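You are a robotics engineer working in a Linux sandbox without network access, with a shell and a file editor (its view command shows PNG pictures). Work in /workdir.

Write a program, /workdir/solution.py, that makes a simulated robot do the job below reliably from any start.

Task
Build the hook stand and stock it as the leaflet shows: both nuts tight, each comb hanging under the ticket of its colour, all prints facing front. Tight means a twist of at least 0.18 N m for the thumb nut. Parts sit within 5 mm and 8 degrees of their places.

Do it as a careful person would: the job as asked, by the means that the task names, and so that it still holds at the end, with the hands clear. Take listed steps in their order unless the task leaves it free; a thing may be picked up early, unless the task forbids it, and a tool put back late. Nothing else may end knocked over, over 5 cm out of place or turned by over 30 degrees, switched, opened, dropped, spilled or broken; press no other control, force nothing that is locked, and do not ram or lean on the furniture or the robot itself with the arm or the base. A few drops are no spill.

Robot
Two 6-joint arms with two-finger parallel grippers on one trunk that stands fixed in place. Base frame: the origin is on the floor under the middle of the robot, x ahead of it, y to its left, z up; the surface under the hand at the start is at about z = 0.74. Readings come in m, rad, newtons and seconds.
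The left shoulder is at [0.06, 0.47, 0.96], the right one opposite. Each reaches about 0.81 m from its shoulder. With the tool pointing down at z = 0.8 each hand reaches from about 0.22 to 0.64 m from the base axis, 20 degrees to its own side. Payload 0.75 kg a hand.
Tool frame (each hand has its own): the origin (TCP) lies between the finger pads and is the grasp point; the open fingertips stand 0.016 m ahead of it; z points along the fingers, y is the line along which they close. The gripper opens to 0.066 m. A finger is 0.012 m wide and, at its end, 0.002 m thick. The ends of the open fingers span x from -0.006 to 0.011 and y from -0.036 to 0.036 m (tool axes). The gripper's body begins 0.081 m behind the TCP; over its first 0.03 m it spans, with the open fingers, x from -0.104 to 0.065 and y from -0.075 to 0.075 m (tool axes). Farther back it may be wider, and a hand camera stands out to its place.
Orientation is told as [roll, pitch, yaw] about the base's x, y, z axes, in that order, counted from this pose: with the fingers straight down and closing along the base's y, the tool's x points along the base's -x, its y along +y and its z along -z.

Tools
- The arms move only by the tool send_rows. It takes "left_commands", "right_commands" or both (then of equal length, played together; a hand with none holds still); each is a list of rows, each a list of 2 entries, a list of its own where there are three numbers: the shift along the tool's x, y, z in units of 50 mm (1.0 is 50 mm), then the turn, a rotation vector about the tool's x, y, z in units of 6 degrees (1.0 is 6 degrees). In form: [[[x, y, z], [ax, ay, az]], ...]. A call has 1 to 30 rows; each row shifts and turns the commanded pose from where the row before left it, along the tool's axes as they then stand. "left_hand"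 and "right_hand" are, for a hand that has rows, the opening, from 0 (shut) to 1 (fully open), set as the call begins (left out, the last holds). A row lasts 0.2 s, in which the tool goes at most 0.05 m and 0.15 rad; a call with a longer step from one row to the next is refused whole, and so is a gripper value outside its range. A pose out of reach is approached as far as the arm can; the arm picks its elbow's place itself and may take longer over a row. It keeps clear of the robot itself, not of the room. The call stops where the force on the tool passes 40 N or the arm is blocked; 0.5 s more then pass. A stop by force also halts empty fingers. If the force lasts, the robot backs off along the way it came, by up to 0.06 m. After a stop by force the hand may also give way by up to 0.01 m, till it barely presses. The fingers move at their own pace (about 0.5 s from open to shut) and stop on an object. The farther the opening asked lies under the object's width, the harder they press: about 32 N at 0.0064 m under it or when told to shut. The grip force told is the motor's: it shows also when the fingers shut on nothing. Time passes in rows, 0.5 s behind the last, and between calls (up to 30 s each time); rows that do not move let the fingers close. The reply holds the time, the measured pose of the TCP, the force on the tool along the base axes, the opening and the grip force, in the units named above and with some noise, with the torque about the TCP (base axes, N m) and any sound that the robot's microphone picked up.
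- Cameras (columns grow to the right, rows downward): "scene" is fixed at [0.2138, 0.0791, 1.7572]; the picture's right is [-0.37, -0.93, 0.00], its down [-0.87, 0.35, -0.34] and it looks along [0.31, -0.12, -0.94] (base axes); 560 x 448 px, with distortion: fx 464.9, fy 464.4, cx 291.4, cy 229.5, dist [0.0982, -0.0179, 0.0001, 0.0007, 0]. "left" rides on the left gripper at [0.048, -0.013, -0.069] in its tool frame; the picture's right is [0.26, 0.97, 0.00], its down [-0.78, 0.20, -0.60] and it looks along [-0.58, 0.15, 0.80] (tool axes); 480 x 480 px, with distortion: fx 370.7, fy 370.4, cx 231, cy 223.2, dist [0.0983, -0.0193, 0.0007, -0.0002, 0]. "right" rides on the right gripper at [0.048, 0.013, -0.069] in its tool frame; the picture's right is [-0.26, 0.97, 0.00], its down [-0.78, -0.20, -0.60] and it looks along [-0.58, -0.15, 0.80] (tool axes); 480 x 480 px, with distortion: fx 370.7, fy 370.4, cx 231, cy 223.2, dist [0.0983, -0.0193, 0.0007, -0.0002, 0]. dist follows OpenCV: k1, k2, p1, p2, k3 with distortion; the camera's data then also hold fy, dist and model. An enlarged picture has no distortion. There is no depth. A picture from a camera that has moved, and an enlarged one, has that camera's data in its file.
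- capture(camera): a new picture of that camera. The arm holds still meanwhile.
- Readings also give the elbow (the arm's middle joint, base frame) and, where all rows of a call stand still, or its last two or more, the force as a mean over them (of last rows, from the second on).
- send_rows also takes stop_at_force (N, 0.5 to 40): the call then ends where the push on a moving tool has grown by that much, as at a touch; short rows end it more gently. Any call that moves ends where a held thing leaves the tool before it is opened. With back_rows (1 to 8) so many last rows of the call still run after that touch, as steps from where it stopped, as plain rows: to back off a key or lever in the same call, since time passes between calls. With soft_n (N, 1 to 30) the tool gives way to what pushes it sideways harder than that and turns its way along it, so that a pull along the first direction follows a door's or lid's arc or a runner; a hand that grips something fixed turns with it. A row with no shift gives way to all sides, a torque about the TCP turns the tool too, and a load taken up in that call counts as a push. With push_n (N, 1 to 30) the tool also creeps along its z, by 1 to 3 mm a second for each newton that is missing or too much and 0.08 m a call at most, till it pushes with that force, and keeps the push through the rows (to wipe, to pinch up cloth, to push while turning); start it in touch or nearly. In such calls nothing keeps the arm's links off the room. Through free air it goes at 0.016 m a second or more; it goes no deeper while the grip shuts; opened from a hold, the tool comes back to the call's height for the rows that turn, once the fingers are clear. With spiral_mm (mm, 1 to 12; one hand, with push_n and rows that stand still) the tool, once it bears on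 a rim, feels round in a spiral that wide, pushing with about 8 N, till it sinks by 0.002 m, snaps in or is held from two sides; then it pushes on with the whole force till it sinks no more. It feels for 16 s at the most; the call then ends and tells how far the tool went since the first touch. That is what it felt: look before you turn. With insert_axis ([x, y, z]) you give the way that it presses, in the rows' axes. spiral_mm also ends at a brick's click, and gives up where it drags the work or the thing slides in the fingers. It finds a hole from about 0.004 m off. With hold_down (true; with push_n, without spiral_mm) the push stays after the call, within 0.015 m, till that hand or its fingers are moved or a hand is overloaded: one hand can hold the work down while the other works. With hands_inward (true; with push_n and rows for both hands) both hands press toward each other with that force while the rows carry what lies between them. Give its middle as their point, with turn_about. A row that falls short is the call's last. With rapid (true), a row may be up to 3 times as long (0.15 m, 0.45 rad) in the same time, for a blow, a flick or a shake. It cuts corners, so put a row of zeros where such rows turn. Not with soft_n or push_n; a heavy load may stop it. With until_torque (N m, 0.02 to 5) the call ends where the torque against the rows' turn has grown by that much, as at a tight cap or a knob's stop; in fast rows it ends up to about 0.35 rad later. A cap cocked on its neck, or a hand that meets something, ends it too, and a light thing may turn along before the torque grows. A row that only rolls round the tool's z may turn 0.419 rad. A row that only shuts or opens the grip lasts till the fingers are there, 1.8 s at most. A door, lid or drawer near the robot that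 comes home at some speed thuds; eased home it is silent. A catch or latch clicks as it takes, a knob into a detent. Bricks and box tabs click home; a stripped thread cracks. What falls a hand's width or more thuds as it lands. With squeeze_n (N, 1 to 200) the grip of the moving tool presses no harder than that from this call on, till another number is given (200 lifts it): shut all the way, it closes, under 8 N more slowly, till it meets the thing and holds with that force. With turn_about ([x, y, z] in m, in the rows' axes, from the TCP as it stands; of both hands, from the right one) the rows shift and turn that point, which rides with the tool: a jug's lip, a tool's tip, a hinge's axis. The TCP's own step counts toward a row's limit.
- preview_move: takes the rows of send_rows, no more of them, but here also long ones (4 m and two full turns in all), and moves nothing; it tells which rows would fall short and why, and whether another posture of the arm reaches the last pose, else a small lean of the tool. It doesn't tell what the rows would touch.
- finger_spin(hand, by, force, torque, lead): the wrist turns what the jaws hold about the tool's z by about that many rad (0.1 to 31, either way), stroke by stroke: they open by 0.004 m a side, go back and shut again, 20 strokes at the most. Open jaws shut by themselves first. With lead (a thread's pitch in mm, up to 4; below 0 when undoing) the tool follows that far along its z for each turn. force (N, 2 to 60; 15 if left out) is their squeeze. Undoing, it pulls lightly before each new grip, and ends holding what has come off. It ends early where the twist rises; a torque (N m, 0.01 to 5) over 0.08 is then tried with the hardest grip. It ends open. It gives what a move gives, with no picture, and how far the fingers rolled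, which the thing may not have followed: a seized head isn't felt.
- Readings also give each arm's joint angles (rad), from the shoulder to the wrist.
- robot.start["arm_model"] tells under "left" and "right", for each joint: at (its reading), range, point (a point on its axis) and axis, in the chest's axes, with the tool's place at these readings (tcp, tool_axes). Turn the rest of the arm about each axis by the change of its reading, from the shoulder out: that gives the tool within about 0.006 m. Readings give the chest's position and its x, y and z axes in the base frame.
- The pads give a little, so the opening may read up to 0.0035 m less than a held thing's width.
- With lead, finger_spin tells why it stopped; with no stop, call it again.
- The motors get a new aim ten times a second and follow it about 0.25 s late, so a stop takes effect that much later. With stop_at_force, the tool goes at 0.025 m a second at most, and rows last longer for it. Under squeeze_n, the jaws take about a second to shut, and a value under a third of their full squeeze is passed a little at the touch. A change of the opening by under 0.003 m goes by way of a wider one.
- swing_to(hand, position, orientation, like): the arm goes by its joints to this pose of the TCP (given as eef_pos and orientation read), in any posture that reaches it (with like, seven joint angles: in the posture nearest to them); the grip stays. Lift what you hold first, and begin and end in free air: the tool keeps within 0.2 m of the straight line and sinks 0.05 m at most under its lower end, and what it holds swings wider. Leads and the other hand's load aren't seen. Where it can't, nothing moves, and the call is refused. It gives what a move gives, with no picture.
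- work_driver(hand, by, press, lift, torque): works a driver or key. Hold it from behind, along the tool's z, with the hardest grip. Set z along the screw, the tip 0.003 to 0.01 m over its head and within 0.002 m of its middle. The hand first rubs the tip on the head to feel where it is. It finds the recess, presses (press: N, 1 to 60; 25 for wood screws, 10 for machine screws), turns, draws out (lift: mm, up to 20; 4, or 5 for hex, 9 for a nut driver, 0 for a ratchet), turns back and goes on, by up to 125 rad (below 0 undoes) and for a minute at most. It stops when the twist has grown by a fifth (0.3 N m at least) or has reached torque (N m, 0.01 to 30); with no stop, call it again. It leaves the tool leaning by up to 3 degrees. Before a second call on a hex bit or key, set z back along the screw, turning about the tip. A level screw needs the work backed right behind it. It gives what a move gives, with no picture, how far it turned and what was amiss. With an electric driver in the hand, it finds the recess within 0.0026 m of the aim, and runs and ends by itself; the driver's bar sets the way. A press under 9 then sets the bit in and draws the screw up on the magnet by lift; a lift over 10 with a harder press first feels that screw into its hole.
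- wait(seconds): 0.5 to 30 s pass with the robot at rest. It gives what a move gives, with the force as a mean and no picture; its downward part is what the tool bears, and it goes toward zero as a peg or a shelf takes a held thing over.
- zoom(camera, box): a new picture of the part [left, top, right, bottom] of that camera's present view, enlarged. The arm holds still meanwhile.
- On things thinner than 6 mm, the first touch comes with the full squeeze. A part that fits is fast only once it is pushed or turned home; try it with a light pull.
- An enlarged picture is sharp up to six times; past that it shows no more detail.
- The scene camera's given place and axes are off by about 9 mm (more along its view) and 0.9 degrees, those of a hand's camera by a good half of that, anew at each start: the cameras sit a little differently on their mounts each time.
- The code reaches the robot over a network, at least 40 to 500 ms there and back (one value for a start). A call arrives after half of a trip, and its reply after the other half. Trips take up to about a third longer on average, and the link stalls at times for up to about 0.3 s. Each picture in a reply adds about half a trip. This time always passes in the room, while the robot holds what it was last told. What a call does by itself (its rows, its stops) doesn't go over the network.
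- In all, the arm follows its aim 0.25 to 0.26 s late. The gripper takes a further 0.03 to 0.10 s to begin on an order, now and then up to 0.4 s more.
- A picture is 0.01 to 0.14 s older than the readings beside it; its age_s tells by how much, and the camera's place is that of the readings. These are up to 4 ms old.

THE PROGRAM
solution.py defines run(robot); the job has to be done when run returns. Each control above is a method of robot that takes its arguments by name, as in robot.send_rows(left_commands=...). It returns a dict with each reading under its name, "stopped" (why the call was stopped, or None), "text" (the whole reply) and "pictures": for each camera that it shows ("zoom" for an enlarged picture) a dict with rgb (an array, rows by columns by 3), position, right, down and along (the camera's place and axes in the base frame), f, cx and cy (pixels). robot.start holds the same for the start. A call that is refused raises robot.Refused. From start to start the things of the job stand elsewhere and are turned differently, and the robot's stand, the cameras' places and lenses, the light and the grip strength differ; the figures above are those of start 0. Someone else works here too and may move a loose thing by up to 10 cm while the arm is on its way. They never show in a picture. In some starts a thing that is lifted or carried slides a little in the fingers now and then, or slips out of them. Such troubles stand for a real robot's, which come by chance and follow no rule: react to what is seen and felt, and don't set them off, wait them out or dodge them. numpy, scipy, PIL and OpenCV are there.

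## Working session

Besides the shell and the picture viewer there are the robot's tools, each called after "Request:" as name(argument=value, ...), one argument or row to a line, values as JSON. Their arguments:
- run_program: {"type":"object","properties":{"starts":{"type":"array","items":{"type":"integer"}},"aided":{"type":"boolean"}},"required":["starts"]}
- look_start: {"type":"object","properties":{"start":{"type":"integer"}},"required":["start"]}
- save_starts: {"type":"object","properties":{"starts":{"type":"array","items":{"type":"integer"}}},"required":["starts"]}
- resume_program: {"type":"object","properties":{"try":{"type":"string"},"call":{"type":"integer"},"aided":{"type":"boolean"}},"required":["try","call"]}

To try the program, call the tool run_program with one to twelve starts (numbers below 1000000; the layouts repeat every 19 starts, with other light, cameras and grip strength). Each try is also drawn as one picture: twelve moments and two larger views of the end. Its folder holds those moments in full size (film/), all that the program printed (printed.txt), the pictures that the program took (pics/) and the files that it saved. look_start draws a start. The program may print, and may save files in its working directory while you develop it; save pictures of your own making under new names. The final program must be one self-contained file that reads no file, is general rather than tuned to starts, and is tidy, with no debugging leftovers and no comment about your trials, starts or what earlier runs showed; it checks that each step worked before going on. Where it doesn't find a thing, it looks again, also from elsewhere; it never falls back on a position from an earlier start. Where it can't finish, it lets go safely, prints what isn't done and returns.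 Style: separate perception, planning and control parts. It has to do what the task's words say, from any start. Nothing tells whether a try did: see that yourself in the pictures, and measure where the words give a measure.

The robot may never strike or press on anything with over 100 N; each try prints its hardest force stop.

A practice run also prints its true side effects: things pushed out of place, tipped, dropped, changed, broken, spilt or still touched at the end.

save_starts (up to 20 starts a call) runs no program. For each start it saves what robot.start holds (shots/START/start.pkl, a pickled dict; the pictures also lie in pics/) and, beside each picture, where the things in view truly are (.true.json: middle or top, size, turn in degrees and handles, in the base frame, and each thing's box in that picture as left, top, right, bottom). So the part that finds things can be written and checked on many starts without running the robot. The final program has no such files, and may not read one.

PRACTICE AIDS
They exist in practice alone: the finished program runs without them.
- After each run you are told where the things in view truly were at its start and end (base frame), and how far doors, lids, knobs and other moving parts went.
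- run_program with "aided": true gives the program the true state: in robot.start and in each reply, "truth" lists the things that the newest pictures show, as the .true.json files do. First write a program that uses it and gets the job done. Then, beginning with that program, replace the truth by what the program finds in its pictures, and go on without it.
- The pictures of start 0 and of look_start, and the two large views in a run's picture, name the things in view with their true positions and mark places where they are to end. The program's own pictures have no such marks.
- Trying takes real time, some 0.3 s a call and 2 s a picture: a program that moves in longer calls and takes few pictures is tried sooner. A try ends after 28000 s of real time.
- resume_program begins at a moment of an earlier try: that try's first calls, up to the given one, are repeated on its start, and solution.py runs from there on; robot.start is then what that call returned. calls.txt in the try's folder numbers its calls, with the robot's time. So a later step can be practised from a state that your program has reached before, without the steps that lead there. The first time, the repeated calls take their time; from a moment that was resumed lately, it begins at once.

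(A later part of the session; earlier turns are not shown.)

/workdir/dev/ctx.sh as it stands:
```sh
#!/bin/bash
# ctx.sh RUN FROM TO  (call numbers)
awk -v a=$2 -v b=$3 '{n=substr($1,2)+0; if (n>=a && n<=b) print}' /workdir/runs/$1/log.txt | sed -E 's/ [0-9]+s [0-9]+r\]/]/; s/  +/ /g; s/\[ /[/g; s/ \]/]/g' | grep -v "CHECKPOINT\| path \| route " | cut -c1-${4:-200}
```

```bash
cd /workdir; dev/ctx.sh 049_start118 1197 1395 250 | grep -v "truth\|  path" | sed 's/lag.*F/F/' | head -120
```

```text
[1197] look173 x1.0 354_zoom:0.40/835 355_left:0.71/768 356_zoom:0.41/880 | green ticket:0.72/132 | left hand [0.2 -0.2 -0.3 0.1 -0.1 -0.1]; right hand [0.1 0.5 0. -0. -0. 0.1]; green ticket [-0.2 0.2 -0. -0.6 -1.3 0.4]; base [0.1 0.3 -0. -0. 0. 0.] 
[1197] done; misfit [0.8 1.5] True
[1197] CARRY sign left cost 1.00 width 4 open [22. 22.] from [280.2 306. 746. 0.2 0.] to [316.8 6.9 757.3 0.1 17.2] depth 6 z [0. -0. -10.] [3. -0. -9.6] xz -0.0 strain 0.18 0.00
[1200] look174 x1.0 357_left:0.70/520 | sign:0.96/85 | left hand [-0.2 -1.2 0.5 0. 0.1 0.1]; sign [-0.1 0.2 0. 0.2 -0.4 0.1]; base [0.2 -1.3 0.1 -0. 0. -0.1] 0.5s
[1202] step err [0.2 0.6 1.] 0.4d F [2.1 -1. 5.5] 
[1203] step err [0.3 -1.2 0.7] 0.1d F [2.6 -1.4 5.] 
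[1204] look175 x1.0 358_left:0.71/436 | sign:0.81/109 | left hand [0.1 0.5 0.1 -0.1 0.2 -0.]; sign [0.2 0. 0. 0.2 0.1 -0.]; base [0.2 -1.5 0.1 0.1 0. 0.2] 0.5s
[1205] step err [0.6 -0.6 0.6] 0.3d F [2. -2.1 6.7] 
[1206] step err [-0.1 0.3 0.4] 0.3d F [1.7 -2.3 5.1] 
[1207] step err [1.3 0.1 0.4] 0.5d F [1.3 -1.8 6.] 
[1208] width 0.0 -> 3.0 force 25.7
[1211] lookout [45.1 -255.9 156.4] 2.9s
[1219] look176 x1.0 359_zoom:0.44/538 360_zoom:0.43/573 361_zoom:0.64/692 362_zoom:0.61/394 363_right:0.59/839 364_left:0.58/449 | sign:0.64/641 base:0.51/1463 | left hand [-1.1 0.1 0.9 -0.2 0.1 0.]; right hand [0. -2.1 -0.7 0.1 -0. -0.]; sign [1.5 -
[1219] watch: s 28.8 off [-0.8 -0.3 1.4 -0.4 -0.3 -2.3] turn 2.1 spread [0.7 2.6 1.7 0.9 1.2 0.5]
[1220] step err [0.4 0.1 -1.] 0.4d F [5.9 -14.4 -3.9] s 25.3 off [-0.2 0.1 0.4 -0.3 0.1 -0.5]
[1221] step err [-0.1 -0.5 0.4] 0.3d F [-5.1 11.3 2.5] s 19.8 off [-0. -0.5 0.4 -0. -0.5 -0.2]
[1222] step err [0.2 -1.1 0.9] 0.3d F [-2.9 6.9 3.] s 15.5 off [0.5 -1.2 0.3 0.6 -1.2 0.4]
[1223] step err [-0.8 0.8 -0.8] 0.3d F [0. -2.9 3.4] s 11.3 off [-0.7 0.5 -0.1 -0.7 0.5 -0.2]
[1224] step err [-0.4 -0.8 0.1] 0.2d F [-4.7 12. 2.1] s 10.0 off [-0.6 -0.7 -0.1 -0.5 -0.7 0.]
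[1229] look177 x1.0 365_zoom:0.45/531 366_zoom:0.45/572 367_zoom:0.66/686 368_zoom:0.60/398 369_left:0.48/477 | sign:0.75/567 base:0.44/1250 | left hand [0.1 0.1 -0.2 0. -0.1 0.]; right hand [0.4 -2. 2.3 -0.2 -0. 0.]; sign [-0.9 0.3 -1.1 -0.6 -0.1 0.
[1229] watch: s 11.3 off [-0.3 -2.1 -0.3 -0.3 -2.1 0.1] turn 1.1 spread [0.6 1.6 1.4 0.8 1.1 0.4]
[1230] step err [0.4 -0.5 -0.1] 0.3d F [-1.8 5.7 0.9] s 10.3 off [0.6 -0.5 -0.2 0.2 -0.5 0.1]
[1231] step err [-0.1 0.4 -0.1] 0.3d F [2.3 -7.7 1.4] s 9.3 off [0.2 0.3 -0.2 -0.3 0.3 0.]
[1232] step err [-0.1 1.4 0.] 0.3d F [0. 0.8 4.] s 6.3 off [0.1 1.4 0.2 -0.3 1.4 -0.2]
[1233] step err [0.1 0.3 0.9] 0.2d F [-4.5 9.7 4.5] s 4.3 off [0.2 0.5 -0.1 -0.1 0.5 -0.1]
[1234] step err [0.1 -0.1 2.8] 0.2d F [-0.2 -2. 10.5] s 4.0 off [0.3 0.4 -0.1 0.3 0.4 0.1]
[1235] step err [0.1 -0.1 5.8] 0.2d F [-2.9 0.5 16.4] s 3.8 off [0.5 0.3 -0. 0.5 0.3 0.2]
[1236] step err [0.1 -0.2 8.9] 0.1d F [-3.8 3.5 20.9] s 3.8 off [0.6 0.1 -0.2 0.7 0.1 0.2]
[1242] look178 x1.0 370_zoom:0.44/506 371_zoom:0.46/557 372_zoom:0.58/542 373_zoom:0.53/387 374_left:0.44/463 | sign:0.65/432 base:0.46/1158 | left hand [-0.2 0.1 -0.2 0.1 0. 0.1]; right hand [0.6 -1. 0.5 -0. 0.1 0.]; sign [0. 0.2 0.4 0. -0.6 -0.1]; 
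[1242] watch: s 3.3 off [0.6 0.1 -0.7 1. 0.1 0.9] turn 0.9 spread [1.5 3.1 2.2 1.2 2.3 0.5]
[1243] step err [1. 1.5 0.1] 0.3d F [0.2 2.1 -7.5] s 10.5 off [0.9 1.5 -0.2 1.4 1.5 0.]
[1244] step err [-0.2 -0.4 1.1] 0.4d F [1.3 -3.4 -6.2] s 18.3 off [0.4 -0.4 0.1 0.3 -0.4 0.4]
[1250] look179 x1.0 375_zoom:0.45/537 376_zoom:0.45/562 377_zoom:0.61/723 378_zoom:0.54/429 379_right:0.50/838 380_left:0.50/484 | sign:0.73/634 base:0.45/1500 | left hand [0.1 0.1 -0.1 -0.1 -0. -0.1]; right hand [0.5 1.2 -1.3 0.1 0.1 0.]; sign [1.2 
[1250] watch: s 19.3 off [0.9 0.2 0.6 0.7 0.3 0.1] turn 0.5 spread [0.6 2.4 1.5 0.8 1.1 0.4]
[1251] step err [1.7 -0.6 1.] 0.6d F [-3.1 6.6 3.2] s 15.0 off [2.1 -0.5 1. 1.7 -0.5 0.9]
[1252] step err [-0.7 -0.1 -0.5] 0.4d F [-2.9 8.3 2.8] s 11.5 off [-0.3 -0.1 -0.1 -1. -0.1 -0.1]
[1253] step err [-0.3 0.4 -1.4] 0.5d F [-3.5 7. 4.2] s 8.5 off [-0.1 0.3 -0.1 -0.8 0.3 -0.]
[1258] look180 x1.0 381_zoom:0.42/531 382_zoom:0.42/577 383_zoom:0.58/653 384_zoom:0.53/433 385_left:0.42/468 | sign:0.59/568 base:0.46/1213 | left hand [-1.8 0.4 1.5 0.3 0. 0.4]; right hand [0.2 -1.3 1. -0.1 -0.1 0.]; sign [-0.3 1.3 2.1 -0.3 -0.3 0.
[1258] watch: s 8.5 off [0.1 0.3 0.1 -0.7 0.3 -0.3] turn 0.4 spread [0.6 2.7 1.6 0.8 1.3 0.5]
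[1259] step err [0.5 -1.3 -0.3] 0.5d F [-5.9 12.9 1.6] s 7.3 off [0.9 -1.2 0.1 -0.1 -1.2 -0.2]
[1260] step err [0.6 0.4 -0.2] 0.2d F [6.4 -12.7 -6.4] s 6.5 off [0.7 0.2 0.2 0.8 0.2 -0.2]
[1261] step err [-0.9 2.5 -1.7] 0.6d F [3.2 -8.9 -5.5] s 19.3 off [-1.4 2.5 -0.1 -1.3 2.5 -1.3]
[1262] step err [0.1 1.2 0.6] 0.3d F [-5.1 10.7 2.3] s 15.3 off [0.1 1.2 0.4 0.4 1.2 0.2]
[1263] step err [0.2 0.1 0.7] 0.4d F [-5.4 8.9 2.7] s 12.5 off [0.2 0.3 0.1 0.8 0.3 0.3]
[1264] step err [-0.1 -0.7 0.1] 0.4d F [-3.8 8.3 3.3] s 10.0 off [-0.2 -0.6 -0.2 0.2 -0.6 0.3]
[1265] step err [0.3 -0.3 0.8] 0.3d F [0.7 -3. 3.8] s 7.8 off [0.2 -0.4 -0.2 0.4 -0.4 0.2]
[1266] step err [0.1 0.9 0.4] 0.2d F [0.9 -3.4 4.3] s 5.3 off [0.1 0.8 -0.2 0.3 0.8 -0.]
[1267] step err [0.9 0.5 2.2] 0.2d F [-7.1 12.1 8.] s 4.5 off [0.8 0.7 0. 1.2 0.7 -0.1]
[1268] step err [0.2 -0.2 5.6] 0.4d F [-2.1 -0.8 15.] s 4.0 off [0.9 0.4 -0. 1.7 0.4 0.3]
[1269] step err [0.1 -1.7 8.7] 0.4d F [-4.5 3.3 17.4] s 3.8 off [1.2 -1.4 -0.4 2. -1.4 0.7]
[1275] look181 x1.0 386_zoom:0.41/510 387_zoom:0.44/559 388_zoom:0.54/556 389_zoom:0.53/389 390_left:0.45/459 | sign:0.59/441 base:0.46/1163 | left hand [-0.2 0.2 0.6 0.1 0.3 0.1]; right hand [-0.1 0.1 0.4 -0.1 0. 0.]; sign [-0.7 0.4 2. -1.1 -2.4 -0.
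[1275] watch: s 2.5 off [2.2 -3.1 -2.9 2. -3. 3.] turn 3.2 spread [2.2 3. 4.1 2.4 2.5 0.7]
[1276] step err [0.7 0.1 -0.5] 0.2d F [-5.3 13.1 2.2] s 9.0 off [0.6 0.1 -0.1 0.7 0.1 0.1]
[1277] step err [0.7 0.7 0.3] 0.2d F [5.6 -12.4 -4.6] s 16.3 off [0.5 0.7 0.5 1. 0.7 0.5]
[1277] lookout [-129.9 -225. 156.4] 2.3s
[1285] look182 x1.0 391_zoom:0.40/536 392_zoom:0.42/571 393_zoom:0.54/573 394_zoom:0.51/416 395_right:0.60/707 396_left:0.40/472 | sign:0.50/595 base:0.46/1500 | left hand [-1.3 0.2 1.2 0.1 -0.2 0.3]; right hand [0.5 -1. -2. 0.2 0. 0.1]; sign [-0.5 1
[1285] look183 x3.5 391_zoom:0.43/532 392_zoom:0.43/569 393_zoom:0.57/575 394_zoom:0.54/428 395_right:0.61/717 396_left:0.33/481 | sign:0.56/611 | left hand [-0.7 0.2 0.3 0. -0.1 0.1]; right hand [-0.4 -0.1 0.1 -0. -0. -0.]; sign [-2.5 2.4 -0.6 0.3 2
[1285] watch: s 22.3 off [3.3 1.5 0.3 0.7 1.5 1.7] turn 2.1 spread [1.2 1.8 1.9 1.2 1.3 0.8]
[1286] step err [-0. -0.9 -0.5] 0.2d F [-4.9 13. 1.4] s 19.0 off [-0.1 -0.9 -0.1 -0.4 -0.9 -0.1]
[1287] step err [0.2 0.1 -0.9] 0.1d F [1.6 -3.1 3.3] s 14.0 off [-0.2 -0.1 -0.1 -0.3 -0.1 -0.1]
[1288] step err [0.9 -0.6 -0.8] 0.1d F [-5.8 9.6 2.6] s 11.0 off [0.9 -0.6 0.1 0.8 -0.6 -0.]
[1289] step err [1.2 -1. 0.2] 0.2d F [3.5 -9.2 2.1] s 10.0 off [1.5 -1.2 -0. 1.3 -1.2 0.2]
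[1294] look184 x1.0 397_zoom:0.39/544 398_zoom:0.38/571 399_zoom:0.47/496 400_zoom:0.48/428 401_left:0.40/471 | sign:0.44/545 base:0.40/1250 | left hand [-1.8 1. 0.8 0.2 -0. 0.4]; right hand [-2.1 -1.8 1.4 -0.2 -0.1 -0.]; sign [-0.4 1.2 2.8 0.8 -1.4 
[1294] look185 x3.5 397_zoom:0.40/542 398_zoom:0.39/571 399_zoom:0.50/495 400_zoom:0.51/424 401_left:0.36/465 | sign:0.50/532 | left hand [-0.5 0. 0.5 0.1 -0. 0.1]; right hand [-0.6 0.4 1. -0.1 0.1 -0.2]; sign [-2.5 2.2 4.7 1.9 2.1 -1.5]; base [-0.2 
[1294] watch: s 8.3 off [1.3 1. -0.8 1.1 1. 0.9] turn 0.8 spread [1.1 2.7 1.8 1.2 1.3 1.]
[1295] step err [0.8 -0.5 1.4] 0.3d F [-4.6 14.6 2.8] s 8.8 off [0.8 -0.5 -0.3 0.8 -0.5 0.2]
[1296] step err [-0. 0.1 -0.4] 0.5d F [3.8 -7.7 5.6] s 7.3 off [-0.2 0. -0.2 0.5 0. 0.3]
[1297] step err [0.7 0.1 2.4] 0.8d F [-0.3 3.7 5.8] s 6.5 off [0.1 0.1 -0.3 1.4 0.1 0.5]
[1298] step err [1.9 -1.7 5.8] 0.7d F [-4. 13.4 8.] s 6.3 off [1.9 -1.7 -0.4 2.1 -1.7 0.6]
[1299] step err [3.7 -2.9 8.8] 1.1d F [0.3 -3.1 16.5] s 6.0 off [4.1 -2.9 -0.6 3.2 -2.9 0.7]
[1305] look186 x1.0 402_zoom:0.39/548 403_zoom:0.40/589 404_zoom:0.42/421 405_zoom:0.42/399 406_left:0.38/433 | sign:0.44/455 base:0.38/1250 | left hand [-0.1 0. 0.2 -0. 0. 0.]; right hand [0.2 -1.1 0.3 -0. 0. 0.2]; sign [0.5 1.2 0.8 -0.6 -1. -0.] 3.
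[1305] look187 x3.5 402_zoom:0.40/544 403_zoom:0.40/585 404_zoom:0.38/418 405_zoom:0.38/393 406_left:0.32/423 | sign:0.53/426 | left hand [-0.7 0.2 0.2 0. 0.1 0.1]; right hand [-1.3 -0.1 0.2 0. 0. -0.2]; sign [-2.5 2.4 3.8 0. 1.4 -1.6] 3.5s
[1305] watch: s 3.5 off [4.5 -4.9 0.3 7.8 -4.8 -0.2] turn 1.8 spread [1.1 2.7 2.9 1.7 1.5 1.]
[1306] step err [-0.5 -0.5 0.5] 0.2d F [5.7 -14.8 -3.7] s 11.0 off [-0.7 -0.5 -0.1 -0.4 -0.5 0.1]
[1307] step err [-2.4 2.3 -1.9] 0.4d F [3.7 -6.1 -6.] s 17.0 off [-2.9 2.2 -1.3 -2.7 2.2 -1.7]
[1313] look188 x1.0 407_zoom:0.41/530 408_zoom:0.42/561 409_zoom:0.54/557 410_zoom:0.55/430 411_right:0.62/711 412_left:0.38/454 | sign:0.49/608 base:0.51/1494 | left hand [-1. 0.2 1.6 0.2 -0.2 -0.]; right hand [4. 3. -2.3 0.2 -0.1 0.2]; sign [-2.2 0
[1313] look189 x3.5 407_zoom:0.43/530 408_zoom:0.41/563 409_zoom:0.54/557 410_zoom:0.56/430 411_right:0.62/716 412_left:0.38/457 | sign:0.49/609 | left hand [-0.3 0.5 0.1 -0. -0.1 -0.1]; right hand [0. 0.1 -0.3 0. -0.1 0.]; sign [-2.6 0.8 -0.4 0. -0.
[1313] watch: s 20.0 off [-2.1 0.6 -0.5 -2.1 0.6 -1.6] turn 0.6 spread [1.2 2.2 2. 1.2 1.3 0.8]
[1314] step err [0.4 0.6 -0.4] 0.2d F [1.3 -2.5 3.7] s 14.3 off [0.2 0.6 0.3 -0. 0.6 -0.]
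[1315] step err [0.6 -1.8 1.4] 0.3d F [-6. 12.7 2.1] s 12.8 off [1.3 -1.7 0.5 0.8 -1.7 0.7]
[1316] step err [-0.3 0.3 0.6] 0.3d F [3. -6.4 1.2] s 10.5 off [-0. 0.3 0.1 -0.6 0.3 -0.1]
[1321] look190 x1.0 413_zoom:0.44/532 414_zoom:0.45/572 415_zoom:0.53/499 416_zoom:0.56/433 417_left:0.34/468 | sign:0.58/551 base:0.42/1250 | left hand [0.8 0.2 -0.7 -0.1 0. 0.]; right hand [-3.2 -1.6 2.6 -0.3 0.1 -0.2]; sign [1.3 -1.1 -0.4 1.4 0.1 
[1321] watch: s 9.0 off [-0.6 2.1 0.3 -0.8 2.1 -0.1] turn 1.3 spread [0.9 2.6 1.8 1.2 1.1 0.8]
[1322] step err [-0.6 0.4 0.2] 0.2d F [1.6 -1.8 4.3] s 8.3 off [-0.5 0.4 -0.2 -0.7 0.4 0.1]
[1323] step err [-1.2 1.2 -0.2] 0.3d F [-3.3 5.8 4.2] s 5.0 off [-1.1 1.3 0.2 -1.5 1.3 -0.2]
[1324] step err [0.7 -1.7 2.7] 0.4d F [-4.9 12.5 5.5] s 4.8 off [0.9 -1.7 -0.4 0.4 -1.7 0.2]
[1325] step err [0.9 -1.2 5.4] 0.4d F [-0.9 -1.5 8.4] s 4.0 off [2.1 -3.2 -0.5 1.3 -3.1 0.7]
[1326] step err [-0. 0.2 6.7] 0.5d F [-4.6 7.8 12.7] s 1.8 off [1.6 -2.9 -0.7 1.9 -2.9 0.8]
[1327] step err [0.3 -0.3 2.8] 0.4d F [-3. 2.1 11.2] s 1.8 off [1.6 -3.2 -1. 2.6 -3.2 0.8]
[1328] step err [0.2 -0.3 6.1] 0.1d F [-3.5 2.3 15.5] s 1.8 off [1.8 -3.5 -1. 3. -3.5 1.]
[1329] step err [0.3 -0.4 8.7] 0.3d F [-6.7 9.8 20.5] s 1.5 off [2.1 -4.1 -1.1 3.6 -4. 1.3]
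[1331] width 22.0 -> 22.0 force 0.1
[1332] step err [-0.5 0.9 -2.7] 0.3d F [2.2 -3. 4.6] 
[1333] step err [-0.2 0.4 -1.6] 0.3d F [1.4 -2.3 4.4] 
[1334] step err [-0.9 -0.5 -0.2] 0.3d F [0.7 -1.2 3.3] 
[1335] step err [-2.7 -1.1 -1.3] 0.4d F [-1.3 -3.1 5.3] 
[1336] width 22.0 -> 22.4 force 0.9
[1341] look191 x1.0 418_zoom:0.42/570 419_left:0.54/541 420_zoom:0.40/518 421_zoom:0.48/364 | sign:0.33/394 | left hand [4.2 -2.1 -3.4 -0.3 0.5 -0.8]; right hand [3.1 3.1 -2. 0.1 0.1 0.1]; base [-0.3 0.8 0.2 -0.1 -0.1 -0.1] 3.0s
[1341] look192 x3.5 418_zoom:0.49/590 419_left:0.68/571 420_zoom:0.69/515 421_zoom:0.70/369 | sign:0.89/450 | left hand [0.2 -0. -0.2 -0. 0. -0.1]; right hand [-0. -0.2 0.4 -0. 0.1 -0.]; sign [1.5 -7.9 5. -4.9 4.3 0.5]; base [0. -0. -0. -0. 0. -0.] 2
[1342] step err [0.7 -0.6 2.4] 0.7d F [-2.3 5.9 -4.] 
[1343] step err [0.3 -0.8 -1.5] 0.2d F [-2.3 1.1 3.5] 
[1344] step err [-0.7 2.5 -2.3] 0.2d F [0.6 -2.8 3.8] 
[1345] step err [1.5 0.4 0.3] 0.2d F [-6.6 15.3 6.5] 
[1346] width 3.0 -> 2.7 force 1.9
[1347] step err [-0.3 -1.5 4.] 0.6d F [5.3 -12.9 0.] 
[1348] step err [-1. -3.7 3.5] 0.5d F [0. -5.8 11.5] 
[1349] step err [0.4 -1.8 3.4] 0.4d F [3.4 -15.7 0.3] 
[1350] width 22.0 -> 22.0 force 0.1
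[1351] step err [0.7 5. -7.] 1.0d F [-5.1 13. 2.6] 
[1352] step err [-0.9 0.1 -0.9] 0.6d F [1. -1.9 -4.5] 
[1353] step err [-2.5 -0.1 -4.3] 0.5d F [0.5 -2.9 4.] 
[1354] step err [-1.8 -0.6 -0.9] 0.2d F [3.3 -12.2 -4.6] 
[1355] width 22.0 -> 22.2 force 0.2
[1360] look193 x1.0 422_zoom:0.50/606 423_left:0.70/577 424_zoom:0.66/553 425_zoom:0.68/384 | sign:0.91/420 | left hand [-0.4 -0.1 -0.1 -0. -0. 0.]; right hand [0. 0.1 -0.6 0. -0.1 0.1]; sign [-0.9 0.4 -0. -0. 1.5 -0.2]; base [0. -0.1 -0. -0. -0. -0.
[1361] step err [1. 0.5 -0.2] 0.5d F [-4.4 12.3 1.6] 
[1362] step err [0.4 -1.2 2.] 0.4d F [0.2 -2.3 3.5] 
[1363] step err [-0.8 2.1 -0.6] 0.2d F [0.2 -4.2 5.] 
[1364] step err [-0.3 1.1 0.3] 0.5d F [-5.7 12.4 5.2] 
[1365] width 3.0 -> 2.8 force 1.5
[1366] step err [2.4 -1.6 4.2] 0.8d F [3.5 -6.6 -0.6] 
```

```bash
cd /workdir; wc -l src/*.py; cat src/g_skills.py
```

```text
   267 src/a_geometry.py
   395 src/b_parts.py
   469 src/c_vision.py
   324 src/d_eyes.py
   545 src/e_plan.py
   320 src/f_arm.py
   370 src/g_skills.py
   249 src/h_job.py
  2939 total


# ======================================================================================
# Control: taking parts and putting them in
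# ======================================================================================

class Hands:
    """Carries out the planner's moves, looking before and after each touch."""
    STROKE, TWIST = 2.7, 0.28

    def __init__(self, world, arms, eyes, planner):
        self.world, self.arms, self.eyes, self.planner = world, arms, eyes, planner

    def go(self, arm, goal, width=None, first=True):
        """Takes an arm to a posture. The other arm makes way if it has to; a tight way is the last resort."""
        planner, widest, other = self.planner, max(arm.width, width or 0), self.planner.other(arm)
        idle = first and not other.held and not other.opening and not self.parked(other)
        crowded = idle and planner.posture(arm, goal, widest).clearance(Blocks.of(other.body), 30 * MM) < 25 * MM
        path = None if crowded else planner.path(arm, goal, widest, 20 * MM)
        if path is None and idle:
            self.go(other, planner.parking(other), first=False)
            path = planner.path(arm, goal, widest, 20 * MM)
        path = path or planner.path(arm, goal, widest, 8 * MM) or planner.path(arm, goal, widest, 0.0)
        if path is None:
            raise Trouble(f"there is no free way for the {arm.side} arm")
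        for joints in path:
            arm.follow([joints], 0.7 if arm.held else 1.0, width)

    def travel(self, arm, T, width=None):
        self.go(arm, arm.calibration.joints_for(T), width)

    def parked(self, arm):
        return np.abs(arm.joints - self.planner.parking(arm)).max() < 0.1

    def park(self, arms):
        for arm in arms:
            if not self.parked(arm):
                self.go(arm, self.planner.parking(arm))

    def approach(self, arm, part, grasp, opening):
        """Brings the open fingers round a part. From close by, a long part looks the same when it is shifted along."""
        planned = part.world
        self.travel(arm, planned @ grasp @ back(STANDOFF), max(LOOK_WIDTH, opening))
        for distances in ((24 * MM, 14 * MM), (8 * MM, 3 * MM, 0.0)):
            if not part.place.depth and part.shape.radius > 0.1:
                self.eyes.follow(part, self.eyes.SURE)
            views = [self.eyes.capture(arm)]
            if not part.place.depth:
                views += self.eyes.zooms(None, [apply(part.world @ grasp, PINCH)], 0.2)
            if not (self.eyes.sight(views, part) or arm.opening or self.eyes.colours_place(views, part)):
                raise Missing(part)
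            shift, turn = gap_between(planned @ grasp, part.world @ grasp)
            if shift > 10 * MM or turn > 12 * DEG:
                raise Moved(f"the {part.name} lies otherwise than thought")
            if not arm.opening:
                arm.opening = opening
                arm.follow(arm.line(part.world @ grasp @ back(STANDOFF - 8 * MM)), 0.5, opening)
            arm.creep(part.world @ grasp @ back(distance) for distance in distances)
        for _ in range(2):
            if np.linalg.norm(apply(arm.hand.world, PINCH) - apply(part.world @ grasp, PINCH)) > 1.8 * MM:
                arm.step_to(part.world @ grasp)

    def grip(self, move):
        arm, part = move.arm, move.part
        self.approach(arm, part, move.grasp, move.openings[0])
        arm.shut()
        if not self.has_hold(move) or arm.width > move.width + 3.5 * MM:
            raise Trouble(f"the fingers did not close on the {part.name} as they should")

    @staticmethod
    def has_hold(move):
        return move.arm.width > max(move.width - 5 * MM, 0.6 * MM)

    def slide(self, moves, way):
        """Draws the base through these poses; the hands aim ahead of it by as much as it takes to move it."""
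        base = self.world.base
        for move in moves:
            self.grip(move)
        holds = {move.arm: inv(base.world) @ move.arm.hand.world for move in moves}
        ahead, limit = np.zeros(6), doubt((35, 35, 0), (0, 0, 10)).sizes
        for T in [*way[1:], *[way[-1]] * 4]:
            free = steer({arm: twisted(T, ahead) @ hold for arm, hold in holds.items()})
            self.world.lay(base, self.held_base(holds))
            error = twist_between(base.world, T)
            if not free or np.linalg.norm(error[:3]) > 35 * MM or self.near(base.world, way[-1], 0.4):
                break
            ahead = np.clip(ahead + 0.6 * error, -limit, limit)
        steer({arm: arm.hand.world for arm in holds})
        for move in moves:
            self.withdraw(move.arm)

    @staticmethod
    def near(T, goal, scale=1.0):
        shift, turn = gap_between(T, goal)
        return shift < 12 * MM * scale and turn < 3 * DEG * scale

    @staticmethod
    def held_base(holds):
        """The level pose of the base that agrees best with the hands that hold it."""
        own = np.array([hold[:3, 3] + side * Y for hold in holds.values() for side in (-0.01, 0.01)])
        seen = np.array([apply(arm.hand.world @ inv(hold), points)
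                         for (arm, hold), points in zip(holds.items(), own.reshape(-1, 2, 3))]).reshape(-1, 3)
        own, seen = (points[:, :2] @ [1, 1j] for points in (own, seen))
        turn = np.angle(np.vdot(own - own.mean(), seen - seen.mean()))
        origin = seen.mean() - own.mean() * np.exp(1j * turn)
        return pose((origin.real, origin.imag, TABLE_HEIGHT), about_z(turn))

    def pick(self, move):
        arm, part = move.arm, move.part
        self.grip(move)
        arm.dock = move.source.turned(part.local)
        self.take_hold(arm, part, move.grasp)
        self.undock(move)

    def undock(self, move):
        """Draws a held part out along the way of its place; off a wire it goes in short steps."""
        arm, part, place, hand = move.arm, move.part, move.arm.dock, move.arm.hand.world
        now = max(place.progress(part), 0)
        if place.play > 1:
            self.glide(arm, part, place, [*np.arange(now + 3.4 * MM, place.depth + 8 * MM, 8 * MM), place.length])
        else:
            lifts = [shifted(hand, place.offset(s) - place.offset(now)) for s in place.marks[place.marks > now]]
            arm.follow(arm.line(*lifts), 0.25)
        if not self.has_hold(move):
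            raise Missing(part)
        arm.dock = arm.opening = None

    @staticmethod
    def take_hold(arm, part, grasp):
        """Notes that a part is held: the pads have centred it and turned it square to themselves."""
        part.attach(arm.hand)
        part.place, part.seated, arm.held = None, False, part
        error = twist_between(pose(PINCH), part.local @ grasp @ pose(PINCH)) * [1, 0, 1, 0, 1, 0]
        part.local = twisted(pose(PINCH), error) @ inv(grasp @ pose(PINCH))

    @staticmethod
    def withdraw(arm):
        opening, arm.opening = arm.opening, None
        arm.set_width(opening)
        arm.follow(arm.line(arm.hand.world @ back(STANDOFF)), 0.35)

    def watch(self, arm, part, place, wide):
        """Measures a held part against a place with all three cameras."""
        eyes, watcher = self.eyes, self.planner.other(arm)
        tips = (apply(part.world, part.tips) + apply(place.pose(place.depth), part.tips)) / 2
        views = eyes.zooms(None, tips, eyes.FIELD) + eyes.zooms(watcher, tips, eyes.FIELD)
        views += [eyes.capture(watcher)] if wide else []
        views += [eyes.capture(arm)]
        if not eyes.sight(views, part, None if place.parent is self.world.table else place.parent):
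            raise Missing(part)

    @staticmethod
    def offsets(part, place):
        """How far each tip of a held part lies beside the way."""
        return apply(part.world, part.tips) - apply(place.pose(place.progress(part)), part.tips)

    def glide(self, arm, part, place, distances):
        """Steps along the way; a small error is only partly taken out, lest the sticky joints hunt."""
        point = apply(part.local, part.tips.mean(0))
        lean = min(0.5 * DEG, 0.5 * MM / (np.ptp(part.tips, axis=0).max() / 2 + 1e-6))

        def aim(distance):
            error = self.offsets(part, place).mean(0)
            return shifted(place.pose(distance), 0.2 * error * (np.linalg.norm(error) < 1.5 * MM)) @ inv(part.local)

        arm.creep(map(aim, distances), point, lean)

    def line_up(self, arm, part, place):
        """Brings a held part to just before the mouth of a place."""
        for attempt in range(4):
            steps = place.depth + np.array([30, 20, 13, 8.5, 5.5, 3.5]) * MM
            self.glide(arm, part, place, steps[steps < place.progress(part) - MM])
            if not attempt:
                self.watch(arm, part, place, False)
            for left in (3, 2, 1, 0):
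                error, distance = np.linalg.norm(self.offsets(part, place), axis=1).max(), place.progress(part)
                if error < (0.8 + 0.25 * attempt) * MM * place.play:
                    return
                if left and distance > place.depth + 0.8 * MM:
                    self.glide(arm, part, place, [max(distance - MM, place.depth + 0.3 * MM)])
            self.glide(arm, part, place, [place.depth + 14 * MM])
        raise Trouble(f"the {part.name} could not be lined up")

    def push_home(self, arm, part, place):
        """Goes on along the way till the part is home or stuck, and eases off; gives the distance that is left."""
        stalls, lag = 0, arm.lag
        for _ in range(30):
            before = place.progress(part)
            inside = place.depth - before
            step = 3 * MM * (1 + stalls) if inside < 5 * MM or stalls else np.clip(before - MM, 3 * MM, 9 * MM)
            if place.play > 1:
                self.glide(arm, part, place, [max(before - step, 2.4 * MM)])
            elif inside < 1.5 * MM:
                self.glide(arm, part, place, [before - step])
            else:
                arm.step_to(shifted(arm.hand.world, place.offset(before - step) - place.offset(before)))
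            after = place.progress(part)
            if place.play > 1 and after < 4.4 * MM and np.linalg.norm(self.offsets(part, place)) < 1.6 * MM:
                return 0.0
            stalls = stalls + 1 if before - after < MM else 0
            lag = lag if stalls else arm.lag
            if stalls >= (1 if after < 1.5 * MM else 2 if part.kind == "nut" else 3) or after < -1.5 * MM:
                break
        if stalls:
            arm.ease(lag)
        return place.progress(part)

    def probe(self, arm, nut, place):
        """A nut has hardly any lead-in, so it is tried with light touches farther and farther round the stud."""
        for k in range(1, 8):
            aside = place.turned(shifted(place.seat, about_z(2.4 * k) @ X * 0.75 * MM * k ** 0.5))
            self.glide(arm, nut, aside, place.depth + np.array([5, 3.5, 2.5]) * MM)
            if self.push_home(arm, nut, aside) < place.depth - 2 * MM:
                return True
        return False

    def insert(self, arm, part, place):
        watcher, tried = self.planner.other(arm), None
        enough = min(3 * MM * max(place.play - 0.5, 1), place.depth / 4) if part.kind != "nut" else place.depth - 2 * MM
        for attempt in range(4):
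            if attempt % 2 == 0:
                lookout = self.planner.lookout(watcher, part, place, tried)
                if lookout is not None:
                    self.travel(watcher, lookout, watcher.FULL_WIDTH)
                tried = watcher.hand.world
            self.watch(arm, part, place, True)
            if np.abs(self.offsets(part, place)).max() > 8 * MM:
                self.glide(arm, part, place, [place.length])
                self.watch(arm, part, place, True)
            self.line_up(arm, part, place)
            if self.push_home(arm, part, place) < enough or (part.kind == "nut" and self.probe(arm, part, place)):
                return
            self.watch(arm, part, place, False)
            if place.progress(part) < enough:
                return
            self.glide(arm, part, place, np.arange(place.progress(part), place.depth + 14 * MM, 7 * MM)[1:])
        raise Trouble(f"the {part.name} does not go in")

    def set_down(self, arm, part, place):
        views = [self.eyes.capture(arm)] + self.eyes.close_up(part)
        if not self.eyes.sight(views, part):
            raise Missing(part)
        self.glide(arm, part, place, [12 * MM, 6 * MM])
        self.push_home(arm, part, place)

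    def start_thread(self, arm, nut, place):
        self.park([self.planner.other(arm)])
        arm.roll(self.STROKE, 0.25, until_torque=0.15)
        self.world.put(nut, place, place.pose(place.progress(nut)))
        arm.held = arm.dock = None

    def regrip(self, move, angle, squeeze):
        """Opens the fingers round a nut, turns the wrist back to an angle and shuts them on the stud's axis."""
        arm, nut = move.arm, move.part
        arm.set_width(arm.opening)
        arm.roll(angle)
        aim = nut.world @ at(yaw=wrap(yaw_of(arm.hand.world @ inv(move.grasp)) - yaw_of(nut.world)) / DEG) @ move.grasp
        for _ in range(2):
            if np.linalg.norm((aim - arm.hand.world)[:3, 3] * [1, 1, 0.6]) > 1.8 * MM:
                arm.step_to(aim, PINCH * UP, 1.5 * DEG)
        arm.shut(squeeze)
        if arm.width < move.width - 6 * MM:
            raise Missing(nut)

    def tighten(self, move, least_turns):
        """Spins a nut down with light, long strokes of the wrist, and pulls it tight with a slow one."""
        arm, nut, spun = move.arm, move.part, 0.0
        for _ in range(14):
            self.regrip(move, -self.STROKE, 12)
            binds = arm.roll(self.STROKE, 0.3, until_torque=0.1)
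            turns = (arm.joints[5] + self.STROKE) / (2 * np.pi)
            spun += turns
            nut.world = nut.place.pose(max(nut.place.progress(nut) - turns * PITCH * MM, MM))
            if binds:
                self.regrip(move, np.clip(arm.joints[5], -2.0, 1.2), 200)
                if arm.roll(arm.command[5] + 1.1, 0.04, until_torque=self.TWIST):
                    break
        else:
            raise Trouble("the nut does not get tight")
        if spun < least_turns:
            raise Trouble("the nut binds before it is down")
        nut.world, nut.seated = nut.place.pose(), True
        self.withdraw(arm)

    @staticmethod
    def right(arm, sign, hand, attempt):
        """Pushes a sign that leans in its slot upright with the front finger, a little farther at each attempt.

        The hand leans over more as it goes, so that its body comes no nearer to the combs.
        If one end rests on the slot's end, the sign is first drawn toward its lower end with a light grip.
        """
        slot, slope = sign.place.pose(), sign.world[2, 1]
        tip = PINCH + np.array([0, -np.sign(hand[:3, 1] @ slot[:3, 0]) * arm.opening / 2, 5 * MM])
        goal = apply(slot, np.array([3 * attempt * MM, apply(inv(slot) @ hand, tip)[1], 28 * MM]))
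        twist = np.concatenate([goal - apply(hand, tip), -10 * DEG * slot[:3, 1]])
        way = [twisted(hand @ pose(tip), twist * share) @ pose(-tip) for share in (0.3, 0.6, 0.85, 1.0)]
        if attempt:
            arm.creep(way[0] @ back(distance * MM) for distance in (30, 18, 8, 0))
        if attempt and abs(slope) > 1.5 * DEG:
            arm.set_width(3 * MM)
            arm.creep(shifted(way[0], -np.sign(slope) * slot[:3, 1] * distance * MM) for distance in (2, 4, 6))
        arm.set_width(arm.opening)
        arm.creep(way)

    def release(self, arm):
        """Lets a held part go in the place where it is docked; one that went in aslant is nudged till it drops."""
        part, place, held_at, hand, opening = arm.held, arm.dock, arm.held.world, arm.hand.world, arm.opening
        if place.depth:
            self.world.put(part, place.rest or place)
        else:
            self.world.lay(part, shifted(place.pose(), self.offsets(part, place).mean(0)))
        arm.held = arm.dock = None
        for attempt in range(3 if place.rest else 1):
            if place.rest:
                arm.opening = opening
                self.right(arm, part, hand, attempt)
            self.withdraw(arm)
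            if self.check(arm, part, held_at):
                break

    def check(self, arm, part, held_at):
        """Looks at a part that was just let go, and tells whether it sits well."""
        eyes, points = self.eyes, apply(part.world, np.vstack([part.shape.middle, part.tips]))
        views = eyes.zooms(None, points, eyes.FIELD) + [eyes.capture(arm)]
        views += eyes.zooms(self.planner.other(arm), points, eyes.FIELD) if part.place.depth else []
        if not eyes.sight(views, part, or_at=held_at):
            raise Missing(part)
        part.seated = part.place.holds(part)
        return part.seated

    def deliver(self, move):
        arm, part, place = move.arm, move.part, move.place
        self.travel(arm, place.pose(place.length) @ inv(part.local))
        arm.dock, arm.opening = place, move.openings[1]
        if not place.depth:
            self.set_down(arm, part, place)
        else:
            self.insert(arm, part, place)
        if part.kind == "nut" and place.depth:
            self.start_thread(arm, part, place)
            self.tighten(move, 0.7 * THREAD_TURNS)
        else:
            self.release(arm)

    def carry(self, move):
        """Takes a part to a place. A nut that is on its stud already is eased by a stroke and screwed down again."""
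        arm, part = move.arm, move.part
        if part.kind == "nut" and part.place.depth:
            self.approach(arm, part, move.grasp, move.openings[0])
            self.regrip(move, self.STROKE, 200)
            arm.roll(-self.STROKE, 0.15)
            self.tighten(move, 0.0)
        else:
            self.pick(move)
            self.deliver(move)

    def disengage(self, move):
        """After a mishap, gets the hands clear of the places; a part that is caught in one is left there."""
        for arm in self.arms:
            part = arm.held
            if part and not self.has_hold(move):
                self.world.lose(part)
                arm.held = arm.dock = None
                arm.opening = arm.opening and min(arm.width + 8 * MM, arm.opening)
            elif part and arm.dock and arm.dock.progress(part) < max(arm.dock.depth - 3 * MM, 3 * MM):
                self.release(arm)
            elif part and arm.dock:
                self.undock(move)
            if not arm.held and arm.opening:
                self.withdraw(arm)
```

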